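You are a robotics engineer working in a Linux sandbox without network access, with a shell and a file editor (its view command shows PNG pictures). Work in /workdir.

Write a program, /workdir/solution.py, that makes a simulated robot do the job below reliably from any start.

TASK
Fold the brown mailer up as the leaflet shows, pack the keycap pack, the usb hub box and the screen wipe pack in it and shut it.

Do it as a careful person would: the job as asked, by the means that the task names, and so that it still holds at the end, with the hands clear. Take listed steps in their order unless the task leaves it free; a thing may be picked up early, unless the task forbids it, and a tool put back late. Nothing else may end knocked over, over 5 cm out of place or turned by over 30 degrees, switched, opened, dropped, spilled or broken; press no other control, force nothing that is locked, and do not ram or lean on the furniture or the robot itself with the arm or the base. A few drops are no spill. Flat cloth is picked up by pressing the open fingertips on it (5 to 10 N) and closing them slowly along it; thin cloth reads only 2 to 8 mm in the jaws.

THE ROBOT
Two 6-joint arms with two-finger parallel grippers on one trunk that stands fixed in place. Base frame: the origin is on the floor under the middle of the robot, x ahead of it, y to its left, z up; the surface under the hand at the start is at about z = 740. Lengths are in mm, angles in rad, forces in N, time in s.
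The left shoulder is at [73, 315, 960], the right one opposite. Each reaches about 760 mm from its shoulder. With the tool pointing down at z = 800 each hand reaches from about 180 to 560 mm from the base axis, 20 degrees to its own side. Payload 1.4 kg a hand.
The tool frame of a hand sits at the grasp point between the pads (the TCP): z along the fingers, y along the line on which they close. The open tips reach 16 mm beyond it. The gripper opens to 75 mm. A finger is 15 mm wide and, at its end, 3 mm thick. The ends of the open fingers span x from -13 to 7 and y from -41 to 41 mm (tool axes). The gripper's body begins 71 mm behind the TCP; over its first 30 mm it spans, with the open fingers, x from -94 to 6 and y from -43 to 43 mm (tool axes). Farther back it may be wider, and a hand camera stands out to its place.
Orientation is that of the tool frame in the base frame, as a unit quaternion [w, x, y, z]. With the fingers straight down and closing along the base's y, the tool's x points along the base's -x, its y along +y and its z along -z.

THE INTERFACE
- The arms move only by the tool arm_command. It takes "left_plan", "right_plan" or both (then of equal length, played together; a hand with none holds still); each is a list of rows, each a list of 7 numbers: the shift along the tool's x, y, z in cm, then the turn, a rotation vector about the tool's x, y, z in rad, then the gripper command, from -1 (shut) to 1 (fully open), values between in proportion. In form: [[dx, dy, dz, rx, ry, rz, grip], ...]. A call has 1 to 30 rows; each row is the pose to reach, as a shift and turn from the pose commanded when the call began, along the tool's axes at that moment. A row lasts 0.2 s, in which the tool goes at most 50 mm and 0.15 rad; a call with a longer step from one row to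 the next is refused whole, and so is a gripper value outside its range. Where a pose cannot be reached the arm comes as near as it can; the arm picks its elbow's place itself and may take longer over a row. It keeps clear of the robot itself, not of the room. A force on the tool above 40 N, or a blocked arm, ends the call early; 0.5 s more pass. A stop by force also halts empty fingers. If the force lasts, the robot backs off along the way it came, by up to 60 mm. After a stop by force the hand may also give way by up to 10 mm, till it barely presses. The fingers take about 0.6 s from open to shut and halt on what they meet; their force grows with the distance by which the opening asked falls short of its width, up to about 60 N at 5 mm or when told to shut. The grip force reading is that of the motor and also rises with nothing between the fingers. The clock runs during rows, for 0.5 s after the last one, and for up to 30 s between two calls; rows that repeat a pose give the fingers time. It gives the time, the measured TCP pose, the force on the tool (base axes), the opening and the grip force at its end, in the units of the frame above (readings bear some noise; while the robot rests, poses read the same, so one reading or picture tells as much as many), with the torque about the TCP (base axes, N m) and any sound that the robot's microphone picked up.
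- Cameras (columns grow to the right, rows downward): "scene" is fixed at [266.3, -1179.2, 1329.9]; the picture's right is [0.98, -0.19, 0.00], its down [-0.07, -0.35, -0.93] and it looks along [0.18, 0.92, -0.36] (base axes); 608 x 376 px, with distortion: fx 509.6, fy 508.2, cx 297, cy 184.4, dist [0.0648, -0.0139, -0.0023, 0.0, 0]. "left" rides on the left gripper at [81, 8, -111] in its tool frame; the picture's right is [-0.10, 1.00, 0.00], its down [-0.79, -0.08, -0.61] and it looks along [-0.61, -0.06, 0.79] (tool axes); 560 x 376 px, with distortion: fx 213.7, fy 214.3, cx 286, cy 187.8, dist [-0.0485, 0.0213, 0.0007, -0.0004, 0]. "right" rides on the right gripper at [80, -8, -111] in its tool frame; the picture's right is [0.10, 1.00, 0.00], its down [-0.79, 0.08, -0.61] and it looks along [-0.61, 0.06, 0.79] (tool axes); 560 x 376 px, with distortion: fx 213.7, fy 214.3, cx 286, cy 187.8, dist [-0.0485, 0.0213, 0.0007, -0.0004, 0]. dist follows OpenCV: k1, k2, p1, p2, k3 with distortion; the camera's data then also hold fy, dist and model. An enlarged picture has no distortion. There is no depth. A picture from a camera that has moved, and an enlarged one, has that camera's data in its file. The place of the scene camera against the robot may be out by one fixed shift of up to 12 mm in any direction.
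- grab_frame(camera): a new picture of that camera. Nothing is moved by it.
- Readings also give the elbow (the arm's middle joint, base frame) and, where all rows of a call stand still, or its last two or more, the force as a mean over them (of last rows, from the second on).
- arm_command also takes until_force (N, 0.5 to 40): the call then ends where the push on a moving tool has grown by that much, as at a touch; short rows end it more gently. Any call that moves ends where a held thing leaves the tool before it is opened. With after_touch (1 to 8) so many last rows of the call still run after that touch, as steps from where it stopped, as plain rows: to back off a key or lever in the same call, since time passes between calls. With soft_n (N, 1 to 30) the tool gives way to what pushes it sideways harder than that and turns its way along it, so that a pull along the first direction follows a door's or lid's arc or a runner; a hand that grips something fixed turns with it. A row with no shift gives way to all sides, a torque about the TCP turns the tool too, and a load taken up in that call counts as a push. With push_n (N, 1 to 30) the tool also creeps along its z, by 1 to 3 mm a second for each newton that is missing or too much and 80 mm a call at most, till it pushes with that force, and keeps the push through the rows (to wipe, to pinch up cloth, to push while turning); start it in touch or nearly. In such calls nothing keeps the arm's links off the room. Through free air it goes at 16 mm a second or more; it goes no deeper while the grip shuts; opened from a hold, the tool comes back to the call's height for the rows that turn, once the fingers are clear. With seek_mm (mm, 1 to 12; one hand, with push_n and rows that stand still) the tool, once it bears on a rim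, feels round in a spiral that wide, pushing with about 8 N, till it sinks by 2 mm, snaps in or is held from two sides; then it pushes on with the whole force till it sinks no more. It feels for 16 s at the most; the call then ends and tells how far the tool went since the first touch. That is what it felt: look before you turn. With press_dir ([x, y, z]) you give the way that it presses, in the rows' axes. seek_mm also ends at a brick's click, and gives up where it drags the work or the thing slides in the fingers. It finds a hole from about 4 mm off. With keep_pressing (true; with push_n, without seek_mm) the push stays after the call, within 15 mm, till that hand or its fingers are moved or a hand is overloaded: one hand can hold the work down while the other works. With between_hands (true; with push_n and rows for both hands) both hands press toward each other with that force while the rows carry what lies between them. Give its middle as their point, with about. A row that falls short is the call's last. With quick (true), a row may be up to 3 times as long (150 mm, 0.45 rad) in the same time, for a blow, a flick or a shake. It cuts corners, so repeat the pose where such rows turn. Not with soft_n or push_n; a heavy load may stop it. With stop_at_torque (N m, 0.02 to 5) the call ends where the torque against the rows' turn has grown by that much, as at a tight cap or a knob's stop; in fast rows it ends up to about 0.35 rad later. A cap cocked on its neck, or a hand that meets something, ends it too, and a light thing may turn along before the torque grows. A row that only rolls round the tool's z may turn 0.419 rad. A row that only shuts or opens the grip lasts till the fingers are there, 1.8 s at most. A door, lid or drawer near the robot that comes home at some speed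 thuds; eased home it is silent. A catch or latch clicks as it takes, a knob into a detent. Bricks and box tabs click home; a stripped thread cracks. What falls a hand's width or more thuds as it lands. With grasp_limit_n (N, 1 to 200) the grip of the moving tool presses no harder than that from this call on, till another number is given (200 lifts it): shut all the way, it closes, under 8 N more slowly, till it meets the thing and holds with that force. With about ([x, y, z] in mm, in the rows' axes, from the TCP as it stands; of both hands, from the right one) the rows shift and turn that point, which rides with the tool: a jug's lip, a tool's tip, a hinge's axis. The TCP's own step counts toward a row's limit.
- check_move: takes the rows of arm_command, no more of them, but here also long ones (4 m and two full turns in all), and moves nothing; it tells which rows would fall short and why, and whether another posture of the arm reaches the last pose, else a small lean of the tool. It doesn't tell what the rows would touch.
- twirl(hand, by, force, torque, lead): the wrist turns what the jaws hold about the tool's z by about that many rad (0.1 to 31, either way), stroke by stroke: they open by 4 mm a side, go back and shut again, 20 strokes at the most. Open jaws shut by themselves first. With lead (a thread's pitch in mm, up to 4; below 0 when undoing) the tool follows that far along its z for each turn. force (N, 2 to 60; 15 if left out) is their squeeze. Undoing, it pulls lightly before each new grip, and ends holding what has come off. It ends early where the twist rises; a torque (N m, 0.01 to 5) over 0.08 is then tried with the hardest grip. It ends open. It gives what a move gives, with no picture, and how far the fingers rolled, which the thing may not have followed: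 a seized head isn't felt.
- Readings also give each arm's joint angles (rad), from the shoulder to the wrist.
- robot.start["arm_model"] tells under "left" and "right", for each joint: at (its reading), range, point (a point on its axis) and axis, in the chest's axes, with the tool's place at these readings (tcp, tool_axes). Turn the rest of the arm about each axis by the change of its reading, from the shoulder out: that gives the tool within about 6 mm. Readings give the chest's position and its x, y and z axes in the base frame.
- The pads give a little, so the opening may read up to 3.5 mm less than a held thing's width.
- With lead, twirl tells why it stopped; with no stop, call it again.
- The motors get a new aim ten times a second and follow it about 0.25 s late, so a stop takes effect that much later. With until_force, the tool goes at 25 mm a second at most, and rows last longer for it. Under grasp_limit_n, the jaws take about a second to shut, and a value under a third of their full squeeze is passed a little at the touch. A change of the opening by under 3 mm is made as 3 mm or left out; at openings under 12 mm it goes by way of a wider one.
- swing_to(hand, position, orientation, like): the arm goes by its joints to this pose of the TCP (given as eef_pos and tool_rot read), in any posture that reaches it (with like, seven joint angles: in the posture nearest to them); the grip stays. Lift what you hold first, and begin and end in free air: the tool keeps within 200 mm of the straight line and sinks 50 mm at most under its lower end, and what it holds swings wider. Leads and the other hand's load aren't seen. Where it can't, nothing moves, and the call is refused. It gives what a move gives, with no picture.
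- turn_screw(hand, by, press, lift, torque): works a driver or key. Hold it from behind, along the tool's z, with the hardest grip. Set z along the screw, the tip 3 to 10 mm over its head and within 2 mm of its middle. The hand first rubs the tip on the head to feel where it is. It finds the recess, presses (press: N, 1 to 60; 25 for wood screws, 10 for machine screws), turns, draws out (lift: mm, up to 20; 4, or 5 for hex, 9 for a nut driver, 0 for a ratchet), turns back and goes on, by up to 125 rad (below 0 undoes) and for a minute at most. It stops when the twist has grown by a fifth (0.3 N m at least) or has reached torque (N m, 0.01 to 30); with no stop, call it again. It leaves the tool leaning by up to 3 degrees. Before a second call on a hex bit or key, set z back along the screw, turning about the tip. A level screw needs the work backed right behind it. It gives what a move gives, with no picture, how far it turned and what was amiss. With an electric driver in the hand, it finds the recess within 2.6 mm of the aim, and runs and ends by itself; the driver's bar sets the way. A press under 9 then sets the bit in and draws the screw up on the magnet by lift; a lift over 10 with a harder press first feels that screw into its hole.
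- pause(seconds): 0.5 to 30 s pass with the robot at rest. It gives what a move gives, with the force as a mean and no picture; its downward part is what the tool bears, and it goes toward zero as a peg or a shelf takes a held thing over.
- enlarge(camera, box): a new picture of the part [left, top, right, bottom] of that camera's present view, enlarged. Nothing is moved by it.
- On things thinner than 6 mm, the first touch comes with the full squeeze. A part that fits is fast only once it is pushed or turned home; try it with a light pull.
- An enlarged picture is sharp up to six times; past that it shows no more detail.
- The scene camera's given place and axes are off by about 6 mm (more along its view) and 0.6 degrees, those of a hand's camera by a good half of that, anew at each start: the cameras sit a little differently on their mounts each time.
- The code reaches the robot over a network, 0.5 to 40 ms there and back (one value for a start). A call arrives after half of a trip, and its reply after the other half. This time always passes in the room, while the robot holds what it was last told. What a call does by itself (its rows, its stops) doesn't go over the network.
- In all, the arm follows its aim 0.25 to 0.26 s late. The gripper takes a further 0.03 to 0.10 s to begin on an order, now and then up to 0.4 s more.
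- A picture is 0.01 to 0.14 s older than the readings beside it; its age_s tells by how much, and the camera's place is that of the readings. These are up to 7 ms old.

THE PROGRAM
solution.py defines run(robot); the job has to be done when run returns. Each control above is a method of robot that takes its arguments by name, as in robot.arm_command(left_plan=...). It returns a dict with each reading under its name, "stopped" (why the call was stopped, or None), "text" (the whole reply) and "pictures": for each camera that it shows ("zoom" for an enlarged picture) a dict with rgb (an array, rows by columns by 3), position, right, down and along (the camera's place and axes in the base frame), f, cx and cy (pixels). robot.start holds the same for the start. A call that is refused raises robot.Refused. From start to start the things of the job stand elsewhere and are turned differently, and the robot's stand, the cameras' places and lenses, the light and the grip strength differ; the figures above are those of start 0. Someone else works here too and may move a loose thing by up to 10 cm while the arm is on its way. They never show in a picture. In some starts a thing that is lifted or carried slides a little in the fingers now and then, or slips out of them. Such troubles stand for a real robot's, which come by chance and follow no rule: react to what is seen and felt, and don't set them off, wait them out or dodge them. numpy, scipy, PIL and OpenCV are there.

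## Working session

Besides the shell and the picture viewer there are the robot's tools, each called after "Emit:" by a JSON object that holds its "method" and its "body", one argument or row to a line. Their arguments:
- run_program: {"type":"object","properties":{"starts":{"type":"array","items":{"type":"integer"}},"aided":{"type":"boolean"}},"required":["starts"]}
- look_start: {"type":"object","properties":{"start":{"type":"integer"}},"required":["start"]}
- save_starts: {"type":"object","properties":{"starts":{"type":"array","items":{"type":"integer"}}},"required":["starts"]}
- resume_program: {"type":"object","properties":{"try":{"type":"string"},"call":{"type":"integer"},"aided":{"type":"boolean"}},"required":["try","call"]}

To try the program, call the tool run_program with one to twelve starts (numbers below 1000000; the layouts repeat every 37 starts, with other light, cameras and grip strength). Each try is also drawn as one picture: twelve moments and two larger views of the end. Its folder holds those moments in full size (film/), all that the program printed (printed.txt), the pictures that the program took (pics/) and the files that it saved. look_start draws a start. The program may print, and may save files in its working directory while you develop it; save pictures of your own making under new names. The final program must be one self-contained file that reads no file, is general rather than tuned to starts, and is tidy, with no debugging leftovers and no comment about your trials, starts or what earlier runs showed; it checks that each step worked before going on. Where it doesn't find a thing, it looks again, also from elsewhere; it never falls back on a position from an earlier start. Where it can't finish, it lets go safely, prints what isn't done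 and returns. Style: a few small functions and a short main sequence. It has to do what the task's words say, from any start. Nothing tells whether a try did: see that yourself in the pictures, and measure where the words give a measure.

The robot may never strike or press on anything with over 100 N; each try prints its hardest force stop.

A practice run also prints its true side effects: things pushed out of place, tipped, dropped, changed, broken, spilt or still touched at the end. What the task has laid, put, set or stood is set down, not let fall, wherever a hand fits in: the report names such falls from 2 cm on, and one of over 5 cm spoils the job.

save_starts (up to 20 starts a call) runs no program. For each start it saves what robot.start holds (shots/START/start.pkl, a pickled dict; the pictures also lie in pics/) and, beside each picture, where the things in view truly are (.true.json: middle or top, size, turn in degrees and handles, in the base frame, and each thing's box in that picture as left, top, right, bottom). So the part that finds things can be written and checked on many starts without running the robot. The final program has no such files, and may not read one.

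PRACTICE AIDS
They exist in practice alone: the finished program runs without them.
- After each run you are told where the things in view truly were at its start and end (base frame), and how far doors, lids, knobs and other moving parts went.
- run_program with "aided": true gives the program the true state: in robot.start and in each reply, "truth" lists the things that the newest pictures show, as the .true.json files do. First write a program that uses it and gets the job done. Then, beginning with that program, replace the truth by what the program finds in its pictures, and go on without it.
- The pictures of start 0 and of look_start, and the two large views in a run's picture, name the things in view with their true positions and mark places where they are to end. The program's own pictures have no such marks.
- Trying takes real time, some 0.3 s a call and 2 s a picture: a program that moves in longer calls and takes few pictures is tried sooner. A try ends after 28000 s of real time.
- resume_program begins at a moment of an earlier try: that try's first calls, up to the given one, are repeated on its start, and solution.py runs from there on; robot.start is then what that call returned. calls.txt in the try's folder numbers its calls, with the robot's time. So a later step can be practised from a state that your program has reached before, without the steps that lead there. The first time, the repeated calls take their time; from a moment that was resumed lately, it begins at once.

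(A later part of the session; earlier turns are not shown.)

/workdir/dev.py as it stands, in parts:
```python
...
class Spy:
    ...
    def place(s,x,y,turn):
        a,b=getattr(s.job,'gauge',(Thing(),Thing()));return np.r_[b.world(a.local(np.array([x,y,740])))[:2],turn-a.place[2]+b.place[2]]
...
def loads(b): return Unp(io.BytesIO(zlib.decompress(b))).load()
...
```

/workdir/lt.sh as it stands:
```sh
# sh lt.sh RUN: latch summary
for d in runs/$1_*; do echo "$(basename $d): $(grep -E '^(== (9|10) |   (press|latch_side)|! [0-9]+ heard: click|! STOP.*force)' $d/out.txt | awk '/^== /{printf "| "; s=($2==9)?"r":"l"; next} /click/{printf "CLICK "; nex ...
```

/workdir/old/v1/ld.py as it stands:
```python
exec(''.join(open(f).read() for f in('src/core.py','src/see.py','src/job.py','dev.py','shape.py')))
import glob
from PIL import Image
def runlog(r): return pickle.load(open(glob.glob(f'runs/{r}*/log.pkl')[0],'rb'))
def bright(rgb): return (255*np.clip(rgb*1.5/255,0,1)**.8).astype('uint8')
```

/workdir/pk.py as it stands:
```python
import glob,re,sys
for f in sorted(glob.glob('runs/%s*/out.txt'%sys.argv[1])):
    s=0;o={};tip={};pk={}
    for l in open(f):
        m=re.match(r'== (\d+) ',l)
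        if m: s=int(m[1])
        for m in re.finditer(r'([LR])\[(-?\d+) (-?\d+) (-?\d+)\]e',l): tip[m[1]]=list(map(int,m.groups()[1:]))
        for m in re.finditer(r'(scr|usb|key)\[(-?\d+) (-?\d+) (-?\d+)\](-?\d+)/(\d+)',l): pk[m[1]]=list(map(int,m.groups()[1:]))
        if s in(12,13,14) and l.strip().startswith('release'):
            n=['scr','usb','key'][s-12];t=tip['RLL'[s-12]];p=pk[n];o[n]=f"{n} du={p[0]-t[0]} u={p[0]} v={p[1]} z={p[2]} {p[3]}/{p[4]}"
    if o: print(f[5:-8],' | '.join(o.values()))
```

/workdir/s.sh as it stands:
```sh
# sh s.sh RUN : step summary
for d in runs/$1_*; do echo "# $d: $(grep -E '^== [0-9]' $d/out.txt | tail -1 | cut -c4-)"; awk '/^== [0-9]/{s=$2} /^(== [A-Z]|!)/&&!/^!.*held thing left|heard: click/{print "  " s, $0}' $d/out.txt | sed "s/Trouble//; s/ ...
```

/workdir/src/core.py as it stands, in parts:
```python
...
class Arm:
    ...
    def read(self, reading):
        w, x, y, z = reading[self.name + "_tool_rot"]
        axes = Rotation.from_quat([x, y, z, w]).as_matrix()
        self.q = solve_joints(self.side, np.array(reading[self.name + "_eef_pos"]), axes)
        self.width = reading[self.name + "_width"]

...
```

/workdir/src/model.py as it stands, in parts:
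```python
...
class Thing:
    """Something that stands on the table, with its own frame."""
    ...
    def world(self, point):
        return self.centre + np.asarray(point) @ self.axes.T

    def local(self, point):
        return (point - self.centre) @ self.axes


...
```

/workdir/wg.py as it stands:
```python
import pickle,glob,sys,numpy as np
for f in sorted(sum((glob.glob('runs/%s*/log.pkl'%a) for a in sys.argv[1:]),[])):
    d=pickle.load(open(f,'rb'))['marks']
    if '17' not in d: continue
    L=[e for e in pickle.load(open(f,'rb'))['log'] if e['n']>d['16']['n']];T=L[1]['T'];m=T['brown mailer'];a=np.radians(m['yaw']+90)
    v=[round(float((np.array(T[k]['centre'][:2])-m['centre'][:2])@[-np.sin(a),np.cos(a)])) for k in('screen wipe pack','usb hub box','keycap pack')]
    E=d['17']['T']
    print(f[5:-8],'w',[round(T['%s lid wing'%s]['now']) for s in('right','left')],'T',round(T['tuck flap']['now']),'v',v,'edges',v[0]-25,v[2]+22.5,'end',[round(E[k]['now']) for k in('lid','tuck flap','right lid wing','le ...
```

Emit:
{"method": "run_program", "body": {
  "starts": [3700,3703,3704,3707,3710,3712,3714,3716],
  "aided": true
}}

```text
start 3700: the program ran to its end; ended at 1202 s after 663 calls; force stops 0; side effects: none; picture: runs/111_start3700/film.png
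truly, at the start (base frame, mm): brown mailer middle [417.0, 91.0, 741.0], turned -55.0 degrees; keycap pack middle [545.0, 467.0, 749.0], turned 97.0 degrees; brown mailer inside top [420.0, 93.0, 743.0], turned -55.0 degrees; usb hub box middle [441.0, 410.0, 749.0], turned 167.0 degrees; screen wipe pack middle [451.0, -262.0, 748.0], turned -85.0 degrees; brown mailer front wall middle [345.0, 40.0, 741.0], turned to 0.0 degrees (shut 90.0, open 0.0); brown mailer left inner wall middle [304.0, 249.0, 741.0], turned to 0.0 degrees (shut 90.0, open 0.0); brown mailer left front ear middle [279.0, 135.0, 741.0], turned to -0.0 degrees (shut 90.0, open 0.0); brown mailer left wall top middle [324.0, 221.0, 741.0], turned to 0.0 degrees (shut 90.0, open 0.0); brown mailer right front ear middle [412.0, -53.0, 741.0], turned to -0.0 degrees (shut 90.0, open 0.0); brown mailer left outer wall middle [344.0, 193.0, 741.0], turned to -0.0 degrees (shut 90.0, open 0.0); brown mailer left back ear middle [421.0, 235.0, 741.0], turned to 0.0 degrees (shut 90.0, open 0.0); brown mailer right outer wall middle [489.0, -11.0, 741.0], turned to -0.0 degrees (shut 90.0, open 0.0); brown mailer left lid wing middle [498.0, 278.0, 741.0], turned to 0.0 degrees (shut 90.0, open 0.0); brown mailer right wall top middle [509.0, -40.0, 741.0], turned to 0.0 degrees (shut 90.0, open 0.0); brown mailer back wall middle [489.0, 142.0, 741.0], turned to -0.0 degrees (shut 90.0, open 0.0)
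truly, at the end (base frame, mm): brown mailer middle [387.0, 2.0, 741.0], turned -89.0 degrees; brown mailer right wall top middle [388.0, -88.0, 804.0], turned to 92.9 degrees (shut 90.0, open 0.0); brown mailer left wall top middle [385.0, 92.0, 805.0], turned to 90.2 degrees (shut 90.0, open 0.0); brown mailer right outer wall middle [388.0, -92.0, 773.0], turned to 89.6 degrees (shut 90.0, open 0.0); brown mailer left outer wall middle [385.0, 95.0, 773.0], turned to 89.6 degrees (shut 90.0, open 0.0); brown mailer right inner wall middle [388.0, -85.0, 773.0], turned to 86.5 degrees (shut 90.0, open 0.0); brown mailer left inner wall middle [386.0, 88.0, 774.0], turned to 89.1 degrees (shut 90.0, open 0.0); brown mailer lid middle [387.0, 2.0, 802.0], turned to 91.5 degrees (shut 90.0, open 0.0); brown mailer front wall middle [330.0, 1.0, 773.0], turned to 89.5 degrees (shut 90.0, open 0.0); leaflet middle [774.0, -237.0, 873.0], turned -86.0 degrees
truly, parts that move: brown mailer front wall turns from 90 (shut) to 0 (open) degrees: 0 at the start, 0 to 142.9 on the way, 89.5 at the end; brown mailer left inner wall turns from 90 (shut) to 0 (open) degrees: 0 at the start, 0 to 108.3 on the way, 89.1 at the end; brown mailer left front ear turns from 90 (shut) to 0 (open) degrees: -0 at the start, -18.1 to 146.6 on the way, 89.5 at the end; brown mailer left wall top turns from 90 (shut) to 0 (open) degrees: 0 at the start, 0 to 91.1 on the way, 90.2 at the end; brown mailer right front ear turns from 90 (shut) to 0 (open) degrees: -0 at the start, -18.1 to 143.1 on the way, 89.5 at the end; brown mailer left outer wall turns from 90 (shut) to 0 (open) degrees: -0 at the start, -0 to 90.4 on the way, 89.6 at the end; brown mailer left back ear turns from 90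 (shut) to 0 (open) degrees: 0 at the start, -27.8 to 146 on the way, 89.5 at the end; brown mailer right outer wall turns from 90 (shut) to 0 (open) degrees: -0 at the start, -0 to 90.4 on the way, 89.6 at the end

start 3703: the program ran to its end; ended at 1166 s after 656 calls; force stops 0; side effects: none; picture: runs/111_start3703/film.png
truly, at the start (base frame, mm): brown mailer middle [285.0, -14.0, 741.0], turned -98.0 degrees; keycap pack middle [581.0, 126.0, 749.0], turned 141.0 degrees; brown mailer inside top [289.0, -15.0, 743.0], turned -98.0 degrees; usb hub box middle [545.0, 299.0, 749.0], turned -90.0 degrees; screen wipe pack middle [439.0, -396.0, 748.0], turned -138.0 degrees; brown mailer left outer wall middle [302.0, 109.0, 741.0], turned to -0.0 degrees (shut 90.0, open 0.0); brown mailer left wall top middle [306.0, 144.0, 741.0], turned to 0.0 degrees (shut 90.0, open 0.0); brown mailer right back ear middle [355.0, -140.0, 741.0], turned to 0.0 degrees (shut 90.0, open 0.0); brown mailer right outer wall middle [268.0, -138.0, 741.0], turned to -0.0 degrees (shut 90.0, open 0.0); brown mailer left inner wall middle [311.0, 178.0, 741.0], turned to 0.0 degrees (shut 90.0, open 0.0); brown mailer right wall top middle [264.0, -173.0, 741.0], turned to 0.0 degrees (shut 90.0, open 0.0); brown mailer left back ear middle [386.0, 88.0, 741.0], turned to 0.0 degrees (shut 90.0, open 0.0); brown mailer left front ear middle [214.0, 111.0, 741.0], turned to -0.0 degrees (shut 90.0, open 0.0); brown mailer back wall middle [372.0, -26.0, 741.0], turned to -0.0 degrees (shut 90.0, open 0.0); brown mailer right inner wall middle [259.0, -207.0, 741.0], turned to 0.0 degrees (shut 90.0, open 0.0); brown mailer right front ear middle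 [184.0, -117.0, 741.0], turned to -0.0 degrees (shut 90.0, open 0.0)
truly, at the end (base frame, mm): brown mailer middle [394.0, 1.0, 741.0], turned -88.0 degrees; keycap pack middle [396.0, 51.0, 752.0], turned -174.0 degrees; usb hub box middle [396.0, -1.0, 752.0], turned 7.0 degrees; brown mailer right wall top middle [398.0, -89.0, 805.0], turned to 89.9 degrees (shut 90.0, open 0.0); brown mailer left wall top middle [391.0, 91.0, 804.0], turned to 90.6 degrees (shut 90.0, open 0.0); brown mailer right outer wall middle [398.0, -92.0, 773.0], turned to 89.6 degrees (shut 90.0, open 0.0); brown mailer left outer wall middle [391.0, 95.0, 773.0], turned to 89.6 degrees (shut 90.0, open 0.0); brown mailer right lid wing middle [399.0, -81.0, 779.0], turned to 90.3 degrees (shut 90.0, open 0.0); brown mailer right inner wall middle [398.0, -85.0, 774.0], turned to 89.5 degrees (shut 90.0, open 0.0); brown mailer left lid wing middle [392.0, 83.0, 779.0], turned to 90.4 degrees (shut 90.0, open 0.0); brown mailer left inner wall middle [391.0, 87.0, 773.0], turned to 88.8 degrees (shut 90.0, open 0.0); brown mailer left back ear middle [422.0, 92.0, 771.0], turned to 89.5 degrees (shut 90.0, open 0.0); brown mailer lid middle [395.0, 1.0, 802.0], turned to 91.5 degrees (shut 90.0, open 0.0); brown mailer tuck flap middle [341.0, -1.0, 772.0], turned to 88.1 degrees (shut 90.0, open 0.0); brown mailer front wall middle [338.0, -1.0, 773.0], turned to 89.5 degrees (shut 90.0, open 0.0); brown mailer back wall middle [450.0, 3.0, 773.0], turned to 90.9 degrees (shut 90.0, open 0.0)
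truly, parts that move: brown mailer left outer wall turns from 90 (shut) to 0 (open) degrees: -0 at the start, -0 to 90.4 on the way, 89.6 at the end; brown mailer left wall top turns from 90 (shut) to 0 (open) degrees: 0 at the start, 0 to 90.9 on the way, 90.6 at the end; brown mailer right back ear turns from 90 (shut) to 0 (open) degrees: 0 at the start, -16.7 to 144.5 on the way, 89.5 at the end; brown mailer right outer wall turns from 90 (shut) to 0 (open) degrees: -0 at the start, -0 to 90.4 on the way, 89.6 at the end; brown mailer left inner wall turns from 90 (shut) to 0 (open) degrees: 0 at the start, 0 to 103.5 on the way, 88.8 at the end; brown mailer right wall top turns from 90 (shut) to 0 (open) degrees: 0 at the start, -0.3 to 90.8 on the way, 89.9 at the end; brown mailer left back ear turns from 90 (shut) to 0 (open) degrees: 0 at the start, -16.7 to 146 on the way, 89.5 at the end; brown mailer left front ear turns from 90 (shut) to 0 (open) degrees: -0 at the start, -12.4 to 144.6 on the way, 89.5 at the end

start 3704: the program ran to its end; ended at 1174 s after 650 calls; force stops 0; side effects: none; picture: runs/111_start3704/film.png
truly, at the start (base frame, mm): brown mailer middle [369.0, 91.0, 741.0], turned -113.0 degrees; keycap pack middle [344.0, 385.0, 749.0], turned -81.0 degrees; brown mailer inside top [372.0, 90.0, 743.0], turned -113.0 degrees; usb hub box middle [434.0, 449.0, 749.0], turned -98.0 degrees; screen wipe pack middle [433.0, -243.0, 748.0], turned -10.0 degrees; brown mailer right front ear middle [244.0, 19.0, 741.0], turned to -0.0 degrees (shut 90.0, open 0.0); brown mailer right outer wall middle [320.0, -24.0, 741.0], turned to -0.0 degrees (shut 90.0, open 0.0); brown mailer right wall top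 middle [306.0, -56.0, 741.0], turned to 0.0 degrees (shut 90.0, open 0.0); brown mailer right inner wall middle [293.0, -87.0, 741.0], turned to 0.0 degrees (shut 90.0, open 0.0); brown mailer left front ear middle [334.0, 231.0, 741.0], turned to -0.0 degrees (shut 90.0, open 0.0); brown mailer front wall middle [288.0, 126.0, 741.0], turned to 0.0 degrees (shut 90.0, open 0.0); brown mailer right back ear middle [403.0, -48.0, 741.0], turned to 0.0 degrees (shut 90.0, open 0.0); brown mailer left outer wall middle [417.0, 207.0, 741.0], turned to -0.0 degrees (shut 90.0, open 0.0); brown mailer left wall top middle [431.0, 239.0, 741.0], turned to 0.0 degrees (shut 90.0, open 0.0); brown mailer left inner wall middle [444.0, 270.0, 741.0], turned to 0.0 degrees (shut 90.0, open 0.0); brown mailer back wall middle [450.0, 57.0, 741.0], turned to -0.0 degrees (shut 90.0, open 0.0)
truly, at the end (base frame, mm): brown mailer middle [398.0, 3.0, 741.0], turned -89.0 degrees; brown mailer right wall top middle [399.0, -87.0, 805.0], turned to 89.3 degrees (shut 90.0, open 0.0); brown mailer left wall top middle [398.0, 93.0, 805.0], turned to 90.3 degrees (shut 90.0, open 0.0); brown mailer right outer wall middle [399.0, -90.0, 773.0], turned to 89.6 degrees (shut 90.0, open 0.0); brown mailer left outer wall middle [397.0, 97.0, 773.0], turned to 89.6 degrees (shut 90.0, open 0.0); brown mailer right inner wall middle [399.0, -83.0, 774.0], turned to 90.0 degrees (shut 90.0, open 0.0); brown mailer left inner wall middle [398.0, 90.0, 773.0], turned to 89.0 degrees (shut 90.0, open 0.0); brown mailer lid middle [399.0, 3.0, 802.0], turned to 91.5 degrees (shut 90.0, open 0.0); brown mailer front wall middle [342.0, 3.0, 773.0], turned to 89.4 degrees (shut 90.0, open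 0.0); leaflet middle [704.0, -281.0, 873.0], turned -96.0 degrees
truly, parts that move: brown mailer right front ear turns from 90 (shut) to 0 (open) degrees: -0 at the start, -11.6 to 142.4 on the way, 89.5 at the end; brown mailer right outer wall turns from 90 (shut) to 0 (open) degrees: -0 at the start, -0.1 to 90.4 on the way, 89.6 at the end; brown mailer right wall top turns from 90 (shut) to 0 (open) degrees: 0 at the start, -0.3 to 90.5 on the way, 89.3 at the end; brown mailer right inner wall turns from 90 (shut) to 0 (open) degrees: 0 at the start, -0.3 to 106.8 on the way, 90 at the end; brown mailer left front ear turns from 90 (shut) to 0 (open) degrees: -0 at the start, -11.6 to 141.5 on the way, 89.5 at the end; brown mailer front wall turns from 90 (shut) to 0 (open) degrees: 0 at the start, 0 to 140.5 on the way, 89.4 at the end; brown mailer right back ear turns from 90 (shut) to 0 (open) degrees: 0 at the start, -14 to 146 on the way, 89.5 at the end; brown mailer left outer wall turns from 90 (shut) to 0 (open) degrees: -0 at the start, -0 to 90.4 on the way, 89.6 at the end

start 3707: the program ran to its end; ended at 1152 s after 628 calls; force stops 0; side effects: none; picture: runs/111_start3707/film.png
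truly, at the start (base frame, mm): brown mailer middle [435.0, 86.0, 741.0], turned -71.0 degrees; keycap pack middle [426.0, 543.0, 749.0], turned 11.0 degrees; brown mailer inside top [439.0, 87.0, 743.0], turned -71.0 degrees; usb hub box middle [528.0, 454.0, 749.0], turned 16.0 degrees; screen wipe pack middle [348.0, -188.0, 748.0], turned 2.0 degrees; brown mailer front wall middle [353.0, 57.0, 741.0], turned to 0.0 degrees (shut 90.0, open 0.0); brown mailer right front ear middle [391.0, -51.0, 741.0], turned to -0.0 degrees (shut 90.0, open 0.0); brown mailer left front ear middle [316.0, 166.0, 741.0], turned to -0.0 degrees (shut 90.0, open 0.0); brown mailer right outer wall middle [476.0, -32.0, 741.0], turned to -0.0 degrees (shut 90.0, open 0.0); brown mailer right wall top middle [488.0, -65.0, 741.0], turned to 0.0 degrees (shut 90.0, open 0.0); brown mailer right inner wall middle [499.0, -97.0, 741.0], turned to 0.0 degrees (shut 90.0, open 0.0); brown mailer left outer wall middle [395.0, 204.0, 741.0], turned to -0.0 degrees (shut 90.0, open 0.0); brown mailer back wall middle [519.0, 115.0, 741.0], turned to -0.0 degrees (shut 90.0, open 0.0); brown mailer right back ear middle [555.0, 6.0, 741.0], turned to 0.0 degrees (shut 90.0, open 0.0); brown mailer left wall top middle [383.0, 237.0, 741.0], turned to 0.0 degrees (shut 90.0, open 0.0); brown mailer left inner wall middle [372.0, 270.0, 741.0], turned to 0.0 degrees (shut 90.0, open 0.0)
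truly, at the end (base frame, mm): brown mailer middle [386.0, 1.0, 741.0], turned -90.0 degrees; brown mailer right wall top middle [386.0, -90.0, 804.0], turned to 91.5 degrees (shut 90.0, open 0.0); brown mailer left wall top middle [385.0, 91.0, 805.0], turned to 90.0 degrees (shut 90.0, open 0.0); brown mailer right outer wall middle [386.0, -93.0, 773.0], turned to 89.6 degrees (shut 90.0, open 0.0); brown mailer left outer wall middle [385.0, 94.0, 773.0], turned to 89.6 degrees (shut 90.0, open 0.0); brown mailer right inner wall middle [386.0, -86.0, 773.0], turned to 87.8 degrees (shut 90.0, open 0.0); brown mailer left inner wall middle [385.0, 87.0, 774.0], turned to 89.4 degrees (shut 90.0, open 0.0); brown mailer lid middle [386.0, 1.0, 802.0], turned to 91.5 degrees (shut 90.0, open 0.0); brown mailer front wall middle [329.0, 0.0, 773.0], turned to 89.5 degrees (shut 90.0, open 0.0)
truly, parts that move: brown mailer front wall turns from 90 (shut) to 0 (open) degrees: 0 at the start, 0 to 141.1 on the way, 89.5 at the end; brown mailer right front ear turns from 90 (shut) to 0 (open) degrees: -0 at the start, -12.9 to 144.9 on the way, 89.5 at the end; brown mailer left front ear turns from 90 (shut) to 0 (open) degrees: -0 at the start, -12.9 to 143.2 on the way, 89.5 at the end; brown mailer right outer wall turns from 90 (shut) to 0 (open) degrees: -0 at the start, -0.1 to 90.4 on the way, 89.6 at the end; brown mailer right wall top turns from 90 (shut) to 0 (open) degrees: 0 at the start, -0.3 to 92.6 on the way, 91.5 at the end; brown mailer right inner wall turns from 90 (shut) to 0 (open) degrees: 0 at the start, 0 to 106.6 on the way, 87.8 at the end; brown mailer left outer wall turns from 90 (shut) to 0 (open) degrees: -0 at the start, -0 to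 90.4 on the way, 89.6 at the end; brown mailer back wall turns from 90 (shut) to 0 (open) degrees: -0 at the start, -0 to 92.4 on the way, 90.9 at the end

start 3710: the program ran to its end; ended at 1090 s after 600 calls; force stops 0; side effects: none; picture: runs/111_start3710/film.png
truly, at the start (base frame, mm): brown mailer middle [384.0, -7.0, 741.0], turned -64.0 degrees; keycap pack middle [316.0, 349.0, 749.0], turned -91.0 degrees; brown mailer inside top [387.0, -5.0, 743.0], turned -64.0 degrees; usb hub box middle [592.0, 289.0, 749.0], turned -4.0 degrees; screen wipe pack middle [345.0, -249.0, 748.0], turned -147.0 degrees; brown mailer right front ear middle [355.0, -148.0, 741.0], turned to -0.0 degrees (shut 90.0, open 0.0); brown mailer front wall middle [304.0, -45.0, 741.0], turned to 0.0 degrees (shut 90.0, open 0.0); brown mailer right outer wall middle [438.0, -119.0, 741.0], turned to -0.0 degrees (shut 90.0, open 0.0); brown mailer right wall top middle [453.0, -151.0, 741.0], turned to 0.0 degrees (shut 90.0, open 0.0); brown mailer left inner wall middle [300.0, 168.0, 741.0], turned to 0.0 degrees (shut 90.0, open 0.0); brown mailer right inner wall middle [468.0, -182.0, 741.0], turned to 0.0 degrees (shut 90.0, open 0.0); brown mailer left wall top middle [314.0, 138.0, 741.0], turned to 0.0 degrees (shut 90.0, open 0.0); brown mailer left front ear middle [256.0, 60.0, 741.0], turned to -0.0 degrees (shut 90.0, open 0.0); brown mailer left back ear middle [412.0, 135.0, 741.0], turned to 0.0 degrees (shut 90.0, open 0.0); brown mailer left outer wall middle [329.0, 106.0, 741.0], turned to -0.0 degrees (shut 90.0, open 0.0); brown mailer right back ear middle [511.0, -73.0, 741.0], turned to 0.0 degrees (shut 90.0, open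 0.0)
truly, at the end (base frame, mm): brown mailer middle [396.0, 5.0, 741.0], turned -89.0 degrees; brown mailer left wall top middle [395.0, 95.0, 805.0], turned to 90.2 degrees (shut 90.0, open 0.0); brown mailer right wall top middle [397.0, -85.0, 805.0], turned to 89.9 degrees (shut 90.0, open 0.0); brown mailer right outer wall middle [397.0, -88.0, 773.0], turned to 89.6 degrees (shut 90.0, open 0.0); brown mailer left outer wall middle [395.0, 99.0, 773.0], turned to 89.6 degrees (shut 90.0, open 0.0); brown mailer left inner wall middle [395.0, 91.0, 774.0], turned to 89.1 degrees (shut 90.0, open 0.0); brown mailer right inner wall middle [397.0, -81.0, 774.0], turned to 89.4 degrees (shut 90.0, open 0.0); brown mailer lid middle [397.0, 5.0, 802.0], turned to 91.5 degrees (shut 90.0, open 0.0); brown mailer front wall middle [339.0, 4.0, 773.0], turned to 89.5 degrees (shut 90.0, open 0.0); leaflet middle [770.0, -299.0, 873.0], turned -110.0 degrees
truly, parts that move: brown mailer right front ear turns from 90 (shut) to 0 (open) degrees: -0 at the start, -14.5 to 142.8 on the way, 89.5 at the end; brown mailer front wall turns from 90 (shut) to 0 (open) degrees: 0 at the start, 0 to 141.9 on the way, 89.5 at the end; brown mailer right outer wall turns from 90 (shut) to 0 (open) degrees: -0 at the start, -0.1 to 90.4 on the way, 89.6 at the end; brown mailer right wall top turns from 90 (shut) to 0 (open) degrees: 0 at the start, -0.4 to 90.7 on the way, 89.9 at the end; brown mailer left inner wall turns from 90 (shut) to 0 (open) degrees: 0 at the start, 0 to 106.7 on the way, 89.1 at the end; brown mailer right inner wall turns from 90 (shut) to 0 (open) degrees: 0 at the start, 0 to 107.9 on the way, 89.4 at the end; brown mailer left wall top turns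 from 90 (shut) to 0 (open) degrees: 0 at the start, 0 to 90.9 on the way, 90.2 at the end; brown mailer left front ear turns from 90 (shut) to 0 (open) degrees: -0 at the start, -14.5 to 144.4 on the way, 89.5 at the end

start 3712: the program ran to its end; ended at 1129 s after 623 calls; force stops 0; side effects: none; picture: runs/111_start3712/film.png
truly, at the start (base frame, mm): brown mailer middle [264.0, 27.0, 741.0], turned -89.0 degrees; keycap pack middle [340.0, 427.0, 749.0], turned -26.0 degrees; brown mailer inside top [268.0, 27.0, 743.0], turned -89.0 degrees; usb hub box middle [489.0, 207.0, 749.0], turned -4.0 degrees; screen wipe pack middle [330.0, -285.0, 748.0], turned 158.0 degrees; brown mailer right back ear middle [353.0, -86.0, 741.0], turned to 0.0 degrees (shut 90.0, open 0.0); brown mailer right outer wall middle [266.0, -98.0, 741.0], turned to -0.0 degrees (shut 90.0, open 0.0); brown mailer right wall top middle [267.0, -133.0, 741.0], turned to 0.0 degrees (shut 90.0, open 0.0); brown mailer right inner wall middle [267.0, -167.0, 741.0], turned to 0.0 degrees (shut 90.0, open 0.0); brown mailer back wall middle [352.0, 29.0, 741.0], turned to -0.0 degrees (shut 90.0, open 0.0); brown mailer right lid wing middle [441.0, -75.0, 741.0], turned to 0.0 degrees (shut 90.0, open 0.0); brown mailer left wall top middle [261.0, 187.0, 741.0], turned to 0.0 degrees (shut 90.0, open 0.0); brown mailer left outer wall middle [262.0, 152.0, 741.0], turned to -0.0 degrees (shut 90.0, open 0.0); brown mailer left inner wall middle [260.0, 221.0, 741.0], turned to 0.0 degrees (shut 90.0, open 0.0); brown mailer left back ear middle [348.0, 144.0, 741.0], turned to 0.0 degrees (shut 90.0, open 0.0); brown mailer right front ear middle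 [179.0, -89.0, 741.0], turned to -0.0 degrees (shut 90.0, open 0.0)
truly, at the end (base frame, mm): brown mailer middle [405.0, 3.0, 741.0], turned -90.0 degrees; brown mailer right wall top middle [405.0, -88.0, 805.0], turned to 89.9 degrees (shut 90.0, open 0.0); brown mailer left wall top middle [404.0, 93.0, 805.0], turned to 90.3 degrees (shut 90.0, open 0.0); brown mailer right outer wall middle [405.0, -91.0, 773.0], turned to 89.6 degrees (shut 90.0, open 0.0); brown mailer left outer wall middle [404.0, 96.0, 773.0], turned to 89.6 degrees (shut 90.0, open 0.0); brown mailer right inner wall middle [405.0, -84.0, 774.0], turned to 89.4 degrees (shut 90.0, open 0.0); brown mailer left inner wall middle [404.0, 89.0, 773.0], turned to 89.0 degrees (shut 90.0, open 0.0); brown mailer lid middle [405.0, 3.0, 802.0], turned to 91.5 degrees (shut 90.0, open 0.0); brown mailer front wall middle [348.0, 2.0, 773.0], turned to 89.5 degrees (shut 90.0, open 0.0); leaflet middle [745.0, -308.0, 873.0], turned -102.0 degrees
truly, parts that move: brown mailer right back ear turns from 90 (shut) to 0 (open) degrees: 0 at the start, -13.8 to 143 on the way, 89.5 at the end; brown mailer right outer wall turns from 90 (shut) to 0 (open) degrees: -0 at the start, -0.2 to 90.4 on the way, 89.6 at the end; brown mailer right wall top turns from 90 (shut) to 0 (open) degrees: 0 at the start, -0.3 to 91 on the way, 89.9 at the end; brown mailer right inner wall turns from 90 (shut) to 0 (open) degrees: 0 at the start, 0 to 107.2 on the way, 89.4 at the end; brown mailer back wall turns from 90 (shut) to 0 (open) degrees: -0 at the start, -0 to 91.2 on the way, 90.9 at the end; brown mailer right lid wing turns from 90 (shut) to 0 (open) degrees: 0 at the start, -1.2 to 167.2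 on the way, 91.2 at the end; brown mailer left wall top turns from 90 (shut) to 0 (open) degrees: 0 at the start, 0 to 91 on the way, 90.3 at the end; brown mailer left outer wall turns from 90 (shut) to 0 (open) degrees: -0 at the start, -0 to 90.4 on the way, 89.6 at the end

start 3714: the program ran to its end; ended at 1116 s after 627 calls; force stops 0; side effects: none; picture: runs/111_start3714/film.png
truly, at the start (base frame, mm): brown mailer middle [391.0, -1.0, 741.0], turned -85.0 degrees; keycap pack middle [450.0, 319.0, 749.0], turned -15.0 degrees; brown mailer inside top [395.0, -1.0, 743.0], turned -85.0 degrees; usb hub box middle [552.0, 203.0, 749.0], turned -135.0 degrees; screen wipe pack middle [459.0, -332.0, 748.0], turned -82.0 degrees; brown mailer right front ear middle [314.0, -123.0, 741.0], turned to -0.0 degrees (shut 90.0, open 0.0); brown mailer right outer wall middle [402.0, -126.0, 741.0], turned to -0.0 degrees (shut 90.0, open 0.0); brown mailer front wall middle [304.0, -9.0, 741.0], turned to -0.0 degrees (shut 90.0, open 0.0); brown mailer left front ear middle [295.0, 106.0, 741.0], turned to -0.0 degrees (shut 90.0, open 0.0); brown mailer right wall top middle [404.0, -161.0, 741.0], turned to 0.0 degrees (shut 90.0, open 0.0); brown mailer left wall top middle [378.0, 158.0, 741.0], turned to 0.0 degrees (shut 90.0, open 0.0); brown mailer left outer wall middle [381.0, 123.0, 741.0], turned to -0.0 degrees (shut 90.0, open 0.0); brown mailer right inner wall middle [407.0, -195.0, 741.0], turned to 0.0 degrees (shut 90.0, open 0.0); brown mailer left inner wall middle [375.0, 192.0, 741.0], turned to 0.0 degrees (shut 90.0, open 0.0); brown mailer right back ear middle [487.0, -109.0, 741.0], turned to 0.0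 degrees (shut 90.0, open 0.0); brown mailer left back ear middle [468.0, 120.0, 741.0], turned to 0.0 degrees (shut 90.0, open 0.0)
truly, at the end (base frame, mm): brown mailer middle [390.0, 2.0, 741.0], turned -90.0 degrees; brown mailer left wall top middle [389.0, 92.0, 804.0], turned to 90.5 degrees (shut 90.0, open 0.0); brown mailer right wall top middle [390.0, -88.0, 805.0], turned to 89.2 degrees (shut 90.0, open 0.0); brown mailer left outer wall middle [389.0, 96.0, 773.0], turned to 89.6 degrees (shut 90.0, open 0.0); brown mailer right outer wall middle [390.0, -91.0, 773.0], turned to 89.6 degrees (shut 90.0, open 0.0); brown mailer left inner wall middle [389.0, 89.0, 773.0], turned to 88.8 degrees (shut 90.0, open 0.0); brown mailer right inner wall middle [390.0, -84.0, 774.0], turned to 90.2 degrees (shut 90.0, open 0.0); brown mailer lid middle [390.0, 2.0, 802.0], turned to 91.5 degrees (shut 90.0, open 0.0); brown mailer front wall middle [333.0, 2.0, 773.0], turned to 89.5 degrees (shut 90.0, open 0.0)
truly, parts that move: brown mailer right front ear turns from 90 (shut) to 0 (open) degrees: -0 at the start, -12.5 to 142.6 on the way, 89.5 at the end; brown mailer right outer wall turns from 90 (shut) to 0 (open) degrees: -0 at the start, -0.1 to 90.4 on the way, 89.6 at the end; brown mailer front wall turns from 90 (shut) to 0 (open) degrees: -0 at the start, -0 to 140.9 on the way, 89.5 at the end; brown mailer left front ear turns from 90 (shut) to 0 (open) degrees: -0 at the start, -12.5 to 144.2 on the way, 89.5 at the end; brown mailer right wall top turns from 90 (shut) to 0 (open) degrees: 0 at the start, -0.3 to 90.4 on the way, 89.2 at the end; brown mailer left wall top turns from 90 (shut) to 0 (open) degrees: 0 at the start,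 0 to 91 on the way, 90.5 at the end; brown mailer left outer wall turns from 90 (shut) to 0 (open) degrees: -0 at the start, -0 to 90.4 on the way, 89.6 at the end; brown mailer right inner wall turns from 90 (shut) to 0 (open) degrees: 0 at the start, 0 to 109.7 on the way, 90.2 at the end

start 3716: the program ran to its end; ended at 1100 s after 614 calls; force stops 0; side effects: none; picture: runs/111_start3716/film.png
truly, at the start (base frame, mm): brown mailer middle [339.0, 23.0, 741.0], turned -122.0 degrees; keycap pack middle [425.0, 435.0, 749.0], turned 73.0 degrees; brown mailer inside top [343.0, 20.0, 743.0], turned -122.0 degrees; usb hub box middle [249.0, 349.0, 749.0], turned -95.0 degrees; screen wipe pack middle [273.0, -367.0, 748.0], turned 82.0 degrees; brown mailer right outer wall middle [273.0, -83.0, 741.0], turned to -0.0 degrees (shut 90.0, open 0.0); brown mailer right front ear middle [205.0, -29.0, 741.0], turned to -0.0 degrees (shut 90.0, open 0.0); brown mailer right wall top middle [254.0, -113.0, 741.0], turned to 0.0 degrees (shut 90.0, open 0.0); brown mailer front wall middle [265.0, 69.0, 741.0], turned to 0.0 degrees (shut 90.0, open 0.0); brown mailer right inner wall middle [236.0, -142.0, 741.0], turned to 0.0 degrees (shut 90.0, open 0.0); brown mailer right back ear middle [352.0, -121.0, 741.0], turned to 0.0 degrees (shut 90.0, open 0.0); brown mailer back wall middle [414.0, -24.0, 741.0], turned to -0.0 degrees (shut 90.0, open 0.0); brown mailer left front ear middle [327.0, 166.0, 741.0], turned to -0.0 degrees (shut 90.0, open 0.0); brown mailer right lid wing middle [432.0, -159.0, 741.0], turned to 0.0 degrees (shut 90.0, open 0.0); brown mailer left outer wall middle [405.0, 129.0, 741.0], turned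 to -0.0 degrees (shut 90.0, open 0.0); brown mailer lid middle [487.0, -70.0, 741.0], turned to -0.0 degrees (shut 90.0, open 0.0)
truly, at the end (base frame, mm): brown mailer middle [395.0, 2.0, 741.0], turned -89.0 degrees; brown mailer left wall top middle [394.0, 92.0, 805.0], turned to 90.0 degrees (shut 90.0, open 0.0); brown mailer right wall top middle [396.0, -89.0, 805.0], turned to 89.5 degrees (shut 90.0, open 0.0); brown mailer right outer wall middle [396.0, -92.0, 773.0], turned to 89.6 degrees (shut 90.0, open 0.0); brown mailer left outer wall middle [394.0, 95.0, 773.0], turned to 89.6 degrees (shut 90.0, open 0.0); brown mailer right inner wall middle [396.0, -85.0, 774.0], turned to 89.9 degrees (shut 90.0, open 0.0); brown mailer left inner wall middle [394.0, 88.0, 774.0], turned to 89.4 degrees (shut 90.0, open 0.0); brown mailer lid middle [396.0, 2.0, 802.0], turned to 91.5 degrees (shut 90.0, open 0.0); brown mailer front wall middle [338.0, 1.0, 773.0], turned to 89.4 degrees (shut 90.0, open 0.0); leaflet middle [729.0, -265.0, 873.0], turned -87.0 degrees
truly, parts that move: brown mailer right outer wall turns from 90 (shut) to 0 (open) degrees: -0 at the start, -0.1 to 90.4 on the way, 89.6 at the end; brown mailer right front ear turns from 90 (shut) to 0 (open) degrees: -0 at the start, -11.8 to 143.4 on the way, 89.5 at the end; brown mailer right wall top turns from 90 (shut) to 0 (open) degrees: 0 at the start, -0.3 to 90.6 on the way, 89.5 at the end; brown mailer front wall turns from 90 (shut) to 0 (open) degrees: 0 at the start, 0 to 140.6 on the way, 89.4 at the end; brown mailer right inner wall turns from 90 (shut) to 0 (open) degrees: 0 at the start, 0 to 108.3 on the way, 89.9 at the end; brown mailer right back ear turns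 from 90 (shut) to 0 (open) degrees: 0 at the start, -14.4 to 143.7 on the way, 89.5 at the end; brown mailer back wall turns from 90 (shut) to 0 (open) degrees: -0 at the start, -0 to 91.2 on the way, 90.9 at the end; brown mailer left front ear turns from 90 (shut) to 0 (open) degrees: -0 at the start, -11.8 to 143.6 on the way, 89.5 at the end
```

```bash
cd /workdir; sh s.sh 110; sh lt.sh 110; for d in runs/110_*; do grep "learn" $d/out.txt | tail -1; done
```

```text
# runs/110_*: 
110_*: grep: runs/110_*/out.txt: No such file or directory
awk: fatal: cannot open file `runs/110_*/out.txt' for reading: No such file or directory
grep: runs/110_*/out.txt: No such file or directory
grep: runs/110_*/out.txt: No such file or directory
```

```bash
cd /workdir; sh s.sh 111 | grep -v END; sh lt.sh 111 | sed 's/CLICK[^|]*/CLICK /g'; for d in runs/111_*; do grep "learn" $d/out.txt | tail -1; done | tr '\n' ' '; echo; python3 wg.py 111; python3 pk.py 111; awk '/^== [0-9]/{s=$2} /rt=9[2-9]/{print s, $0}' runs/111_start3700/out.txt runs/111_start3707/out.txt | cut -c1-170
```

```text
# runs/111_start3700: 16 shut the lid call 628 t=1141
# runs/111_start3703: 16 shut the lid call 621 t=1104
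 1   13 RETRY (stopped in row 4 (left hand): the held thing left the tool; the commanded pose is now the measured one) [put_in:1370]
# runs/111_start3704: 16 shut the lid call 615 t=1111
# runs/111_start3707: 16 shut the lid call 593 t=1090
# runs/111_start3710: 16 shut the lid call 565 t=1028
# runs/111_start3712: 16 shut the lid call 588 t=1066
# runs/111_start3714: 16 shut the lid call 592 t=1056
# runs/111_start3716: 16 shut the lid call 579 t=1040
111_start3700: | 70/178.5 75/180.2 CLICK | 72/173.5 72/180.2 CLICK 
111_start3703: | 71/173.2 77/180.3 CLICK | 71/173.9 CLICK 
111_start3704: | 71/174.4 73/180.2 CLICK | 69/175.4 73/180.2 CLICK 
111_start3707: | 71/174.3 74/180.2 CLICK | 72/172.9 CLICK 
111_start3710: | 72/173.7 72/180.2 CLICK | 69/175.2 74/180.2 CLICK 
111_start3712: | 71/173.9 73/180.2 CLICK | 70/174.2 77/180.3 CLICK 
111_start3714: | 70/174.6 69/178.5 71/174.5 71/174.4 CLICK | 71/172.7 78/180.3 CLICK 
111_start3716: | 70/174.8 72/180.2 CLICK | 70/174.8 74/180.2 CLICK 
  learn 10 0.20 [427.7  92.   35.5]   learn 10 0.42 [281.9 -16.9  -7.7]   learn 10 0.21 [364.   89.9 -23. ]   learn 10 0.31 [440.2  85.5  19. ]   learn 10 0.32 [377.8  -9.6  25.4]   learn 10 0.38 [248.9  26.2   0.8]   learn 10 0.22 [392.4  -0.1   5.1]   learn 10 0.18 [332.8  21.8 -32.1] 
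111_start3700 w [90, 92] T 64 v [-47, -2, 53] edges -72 75.5 end [92, 88, 90, 92, 93, 90]
111_start3703 w [90, 90] T 64 v [-47, -3, 50] edges -72 72.5 end [92, 88, 90, 90, 90, 91]
111_start3704 w [92, 90] T 63 v [-49, -4, 45] edges -74 67.5 end [92, 88, 92, 90, 89, 90]
111_start3707 w [90, 92] T 64 v [-47, -1, 51] edges -72 73.5 end [92, 88, 90, 92, 92, 90]
111_start3710 w [90, 91] T 63 v [-49, -4, 50] edges -74 72.5 end [92, 88, 90, 91, 90, 90]
111_start3712 w [91, 92] T 63 v [-47, -2, 48] edges -72 70.5 end [92, 88, 91, 92, 90, 90]
111_start3714 w [91, 91] T 63 v [-47, -2, 47] edges -72 69.5 end [92, 88, 91, 91, 89, 90]
111_start3716 w [91, 93] T 63 v [-46, -1, 51] edges -71 73.5 end [92, 88, 91, 93, 90, 90]
111_start3700 scr du=5 u=9 v=-37 z=11 1/0 | usb du=0 u=4 v=6 z=12 1/0 | key du=-6 u=-1 v=53 z=12 1/0
111_start3703 scr du=2 u=6 v=-37 z=11 0/0 | usb du=2 u=2 v=10 z=12 2/0 | key du=-2 u=3 v=54 z=12 3/0
111_start3704 scr du=6 u=8 v=-38 z=11 0/0 | usb du=2 u=4 v=8 z=12 0/0 | key du=-4 u=2 v=56 z=12 -1/0
111_start3707 scr du=-8 u=-4 v=-36 z=11 1/0 | usb du=-2 u=2 v=6 z=12 1/0 | key du=3 u=7 v=51 z=12 0/0
111_start3710 scr du=0 u=3 v=-38 z=11 1/0 | usb du=-5 u=-2 v=6 z=12 2/0 | key du=-2 u=3 v=50 z=12 0/0
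111_start3712 scr du=-2 u=2 v=-37 z=11 1/0 | usb du=-3 u=0 v=7 z=12 0/0 | key du=-6 u=-2 v=48 z=12 2/0
111_start3714 scr du=4 u=7 v=-37 z=11 1/0 | usb du=-2 u=1 v=6 z=12 1/0 | key du=-4 u=-1 v=50 z=12 2/0
111_start3716 scr du=3 u=6 v=-40 z=11 2/0 | usb du=2 u=4 v=6 z=12 1/0 | key du=4 u=9 v=51 z=12 -1/0
16    holding #637 R[-10 -92 67]e[0 -1 -3]w0f18 ri=88 rt=92
16    lower_lid #640 L[86 16 218]e[-1 1 -2]w46 R[-13 -92 67]e[0 -1 -3]w0 M[-1 -1 0] ri=87 rt=93
16    shut #654 L[-30 18 65]e[0 3 -4]w20 M[0 -1 0] F=89 Lid=92 rt=94 T=88
16    holding #658 L[-21 182 129]e[-1 2 -1]w46 R[-10 -89 122]e[3 3 2]w0 F=90 rt=93
14    holding #546 R[-11 -92 68]e[-1 -1 -2]w0f18 rt=92
15    holding #572 R[-10 -91 68]e[0 0 -2]w0f20 rt=92
16    holding #602 R[-10 -92 68]e[0 -1 -2]w0f20 rt=92
16    shut #619 L[-32 17 66]e[-2 2 -3]w20f8 Lid=92 rt=93 T=88
16    holding #623 L[-21 179 129]e[-1 -1 -1]w47 R[-9 -90 123]e[3 2 3]w0 rt=92
```

```bash
cd /workdir; cat > y8.py <<'EOF'
exec(open('ld.py').read())
for f in sorted(glob.glob('runs/*/log.pkl')):
    d=f.split('/')[1]
    if int(d[:3]) not in (80,84,86,99,100,102,106,111): continue
    L=pickle.load(open(f,'rb'));last={};o=[]
    marks=sorted((m['n'],k) for k,m in L['marks'].items())
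    for l in L['log']:
        st=[k for n,k in marks if n<l['n']][-1:]
        for k in ('brown mailer','keycap pack','usb hub box','screen wipe pack'):
            if k in l['fresh']:
                c=np.array(l['T'][k]['centre'])
                if k in last and np.linalg.norm(c-last[k])>20 and l['state']:
                    b=loads(l['state']);th=[t for t in [b.mailer,*b.packs] if k.endswith(t.name)][0]
                    a,g=getattr(b,'gauge',(Thing(),Thing()));e=np.linalg.norm(g.world(a.local(c))[:2]-th.place[:2])
                    if e>25: o.append(f"s{st[0]}#{l['n']} {k[:4]} moved {np.linalg.norm(c-last[k]):.0f} unexp {e:.0f}")
                last[k]=c
    if o: print(d,o)
EOF
python3 y8.py
```

```text
080_start13 ['s14#553 scre moved 318 unexp 325', 's15#593 usb  moved 473 unexp 471', 's16#633 keyc moved 431 unexp 430']
080_start17 ['s14#485 scre moved 417 unexp 414', 's15#524 usb  moved 312 unexp 313', 's16#562 keyc moved 286 unexp 286']
080_start20 ['s13#431 brow moved 99 unexp 91', 's13#441 brow moved 73 unexp 42', 's14#464 scre moved 51 unexp 48', 's14#493 scre moved 276 unexp 274', 's15#533 usb  moved 425 unexp 424', 's16#571 keyc moved 312 unexp 310', 's17#605 brow moved 98 unexp 88', 's17#605 keyc moved 98 unexp 215', 's17#605 usb  moved 115 unexp 319', 's17#605 scre moved 130 unexp 372', 's17#617 brow moved 41 unexp 94', 's17#617 usb  moved 32 unexp 317', 's17#617 scre moved 52 unexp 375']
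080_start22 ['s2#64 usb  moved 59 unexp 58', 's14#505 scre moved 326 unexp 327', 's15#543 usb  moved 344 unexp 342', 's16#579 keyc moved 277 unexp 274']
080_start25 ['s3#64 keyc moved 66 unexp 66', 's5#164 brow moved 28 unexp 28', 's14#516 scre moved 434 unexp 435', 's15#553 usb  moved 294 unexp 295', 's16#591 keyc moved 274 unexp 274']
080_start3 ['s3#44 keyc moved 80 unexp 80']
084_start38 ['s5#165 brow moved 36 unexp 37', 's5#196 brow moved 33 unexp 34', 's5#227 brow moved 30 unexp 32', 's5#256 brow moved 36 unexp 35']
084_start43 ['s2#53 usb  moved 108 unexp 28']
084_start52 ['s5#117 brow moved 112 unexp 27', 's5#147 brow moved 28 unexp 30', 's12#497 scre moved 335 unexp 340', 's13#535 usb  moved 456 unexp 457', 's14#575 keyc moved 457 unexp 457', 's15#610 keyc moved 25 unexp 468', 's15#610 usb  moved 23 unexp 469', 's15#610 scre moved 21 unexp 331', 's15#654 brow moved 157 unexp 156', 's15#654 keyc moved 159 unexp 315', 's15#654 usb  moved 156 unexp 338', 's15#654 scre moved 157 unexp 465', 's15#666 brow moved 42 unexp 180', 's15#666 keyc moved 33 unexp 287', 's15#666 usb  moved 37 unexp 310', 's15#666 scre moved 47 unexp 491']
084_start63 ['s12#463 scre moved 324 unexp 322', 's13#503 usb  moved 416 unexp 416', 's14#543 keyc moved 411 unexp 412']
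084_start72 ['s12#443 scre moved 374 unexp 374', 's13#482 usb  moved 367 unexp 367', 's14#492 keyc moved 60 unexp 56', 's14#525 keyc moved 347 unexp 347']
086_start20 ['s12#486 scre moved 326 unexp 323', 's13#525 usb  moved 419 unexp 418', 's14#564 keyc moved 315 unexp 315']
086_start3 ['s12#477 scre moved 350 unexp 352', 's13#490 usb  moved 89 unexp 86', 's13#523 usb  moved 243 unexp 240', 's14#560 keyc moved 313 unexp 310']
086_start38 ['s1#44 scre moved 54 unexp 56', 's12#509 scre moved 330 unexp 328', 's13#549 usb  moved 366 unexp 366', 's14#585 keyc moved 350 unexp 352']
086_start4 ['s12#500 scre moved 276 unexp 278', 's13#539 usb  moved 438 unexp 435', 's14#577 keyc moved 497 unexp 494']
086_start43 ['s2#44 usb  moved 95 unexp 84', 's2#56 usb  moved 106 unexp 28', 's12#544 scre moved 247 unexp 246', 's13#581 usb  moved 427 unexp 421', 's14#618 keyc moved 445 unexp 443']
086_start52 ['s5#117 brow moved 110 unexp 28', 's12#499 scre moved 336 unexp 339', 's13#537 usb  moved 454 unexp 456', 's14#575 keyc moved 466 unexp 466']
099_start10 ['s12#519 scre moved 282 unexp 283', 's13#559 usb  moved 359 unexp 361', 's14#598 keyc moved 327 unexp 325']
099_start11 ['s12#497 scre moved 254 unexp 256', 's13#537 usb  moved 434 unexp 433', 's14#610 keyc moved 375 unexp 370']
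099_start12 ['s12#521 scre moved 287 unexp 287', 's13#559 usb  moved 299 unexp 303', 's14#595 keyc moved 372 unexp 373']
099_start16 ['s12#513 scre moved 72 unexp 74', 's12#544 scre moved 419 unexp 418', 's13#581 usb  moved 370 unexp 370', 's14#618 keyc moved 388 unexp 385']
099_start5 ['s12#454 scre moved 56 unexp 50']
099_start7 ['s12#485 scre moved 325 unexp 326', 's13#522 usb  moved 476 unexp 475', 's14#535 keyc moved 85 unexp 92', 's14#573 keyc moved 459 unexp 453']
099_start8 ['s12#471 scre moved 326 unexp 324', 's13#508 usb  moved 326 unexp 330', 's14#547 keyc moved 369 unexp 369']
099_start9 ['s3#71 keyc moved 84 unexp 82', 's12#508 scre moved 89 unexp 87']
100_start18 ['s2#63 usb  moved 61 unexp 57']
100_start23 ['s4#123 brow moved 44 unexp 45', 's4#154 brow moved 38 unexp 38']
102_start23 ['s12#490 scre moved 91 unexp 86']
102_start30 ['s12#486 scre moved 66 unexp 63', 's13#561 usb  moved 53 unexp 50']
102_start33 ['s2#63 usb  moved 51 unexp 53']
102_start36 ['s14#564 keyc moved 63 unexp 59']
106_start15 ['s5#143 brow moved 30 unexp 34']
106_start28 ['s2#48 usb  moved 72 unexp 75']
111_start3700 ['s3#88 brow moved 54 unexp 54', 's5#159 brow moved 90 unexp 31']
```

```bash
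cd /workdir; awk '/^== [0-9]/{s=$2} s>=2&&s<=4' runs/111_start3700/out.txt | sed 's/^ *//' | cut -c1-150 | head -34; echo; awk '/^== [0-9]/{s=$2} s==13' runs/080_start20/out.txt | sed 's/^ *//' | cut -c1-150 | head -12
```

```text
== 2 set the packs aside call 58 t=75
== 3 set the packs aside call 58 t=75
locate #63 keycap True [553 468 -83] err[-2.1  0.6  0. ]
slide #66 L[321 236 30]e[1 1 1]w0 R[-180 -353 129]e[-2 0 -2]w70
slide #67 L[276 145 20]e[-5 -6 -1]w0 key[278 143 9]61/0
slide #68 L[280 146 62]e[-1 -6 1]w0
locate #73 keycap True [572 371 -83] err[-0.   2.3  0.5]
locate #78 keycap True [570 370 -85] err[-2.3  1.1 -0.8]
slide #81 L[275 145 27]e[-2 1 -2]w0
slide #82 L[180 140 19]e[-6 3 -2]w0 M[-20 -50 7] key[183 139 9]62/0
slide #83 L[188 133 65]e[3 -4 4]w0
locate #88 keycap True [496 311 -83] err[-0.2  0.6 -0.5]
locate #91 keycap True [497 311 -83] err[ 0.1  0.3 -0.2]
take #94 L[185 140 10]e[2 1 0]w74
take #95 L[183 141 7]e[0 1 -3]w47
wait #96 L[183 141 7]e[0 1 -3]w44 M[-20 -51 8] key[181 139 9]62/0
make_room #97 L[336 266 41]e[2 2 0]w44 key[337 263 39]-23/2
make_room #99 L[333 266 12]e[0 2 1]w44 key[336 264 10]-22/2
release #100 L[333 261 8]e[-1 -3 -3]w64 key[336 264 9]-22/0
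make_room #101 L[335 267 130]e[1 3 -1]w64
== 4 raise the lid call 101 t=146
look 0 #106 [407 42 43] a=0.99 err[-1.4 1.9 -0.1]
slide #109 L[-20 126 14]e[0 1 0]w0 R[-21 -123 12]e[-1 2 -2]w0 M[1 -2 0]
slide #110 L[35 205 5]e[-2 6 -1]w0 R[-76 -27 6]e[-2 -3 0]w0 M[-49 49 -20]
slide #111 L[41 194 49]e[4 -5 3]w0 R[-72 -27 48]e[2 -2 2]w0
look 0 #116 [359 93 22] a=0.99 err[ 0.9 1.9 -0.3]
holding #119 L[-3 151 200]e[-1 0 0]w0 R[-8 -35 13]e[-3 0 -1]w0 M[-1 -2 0]
holding #120 L[-4 151 200]e[-1 0 0]w0 R[-5 -33 7]e[0 2 1]w0
holding #121 R[-3 -37 5]e[2 -2 -1]w0f25
look l #123 [360 93 22] a=0.98 err[ 1.6 1.3 -0.6]
pry #124 L[195 91 29]e[-2 0 -2]w65 R[-4 -36 5]e[2 -2 -1]w0 M[-2 -1 1]
pry #125 L[192 91 5]e[-2 2 -1]w65f9
pry #126 L[185 89 4]e[-1 2 -2]w65
pry #127 L[184 89 4]e[-2 2 -2]w65

== 13 fold the lid's wings call 403 t=797
look l #406 [389 -2 -1] a=0.95 err[-1.4 0.4 -0. ] B=89(90) Lid=-12(-13) T=62(59)
holding #409 L[-57 53 51]e[-1 1 0]w44 R[-55 -48 95]e[-1 3 2]w44 M[1 0 0]
holding #410 L[-55 51 45]e[1 -1 2]w3 M[5 0 1] B=91 F=90
holding #411 L[-55 50 45]e[2 -2 2]w3 R[-57 -49 95]e[-1 3 2]w44 M[6 -1 1]
holding #412 L[-56 50 44]e[1 -2 1]w3f13 M[6 -1 1]/2 B=92
look r #415 [396 2 1] a=0.96 err[-0.4 3.4 -0.1] B=89(90) Lid=-9(-13) T=57(59)
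fold #416 L[-61 49 44]e[1 -2 1]w3 R[117 -158 94]e[-1 -1 -2]w50 M[0 -3 0]/1 B=90
fold #424 L[-62 48 44]e[0 -2 1]w3 R[58 -61 112]e[4 0 4]w50 M[0 -3 0] B=91 F=89 Lid=-16 rw=129
! STOPPED 425 stopped in row 7 (right hand): the held thing left the tool; the commanded pose is now the measured one
fold #426 L[-60 50 44]e[1 -1 1]w3f12 R[65 -54 110]e[6 -6 3]w10.9 M[0 -2 1] Lid=-14 rw=168
fold #428 L[-69 10 51]e[-7 -41 8]w3 R[7 -129 121]e[0 28 7]w55 M[-13 -54 -11]/9 B=97 F=91 Lid=-21 rw=103
```

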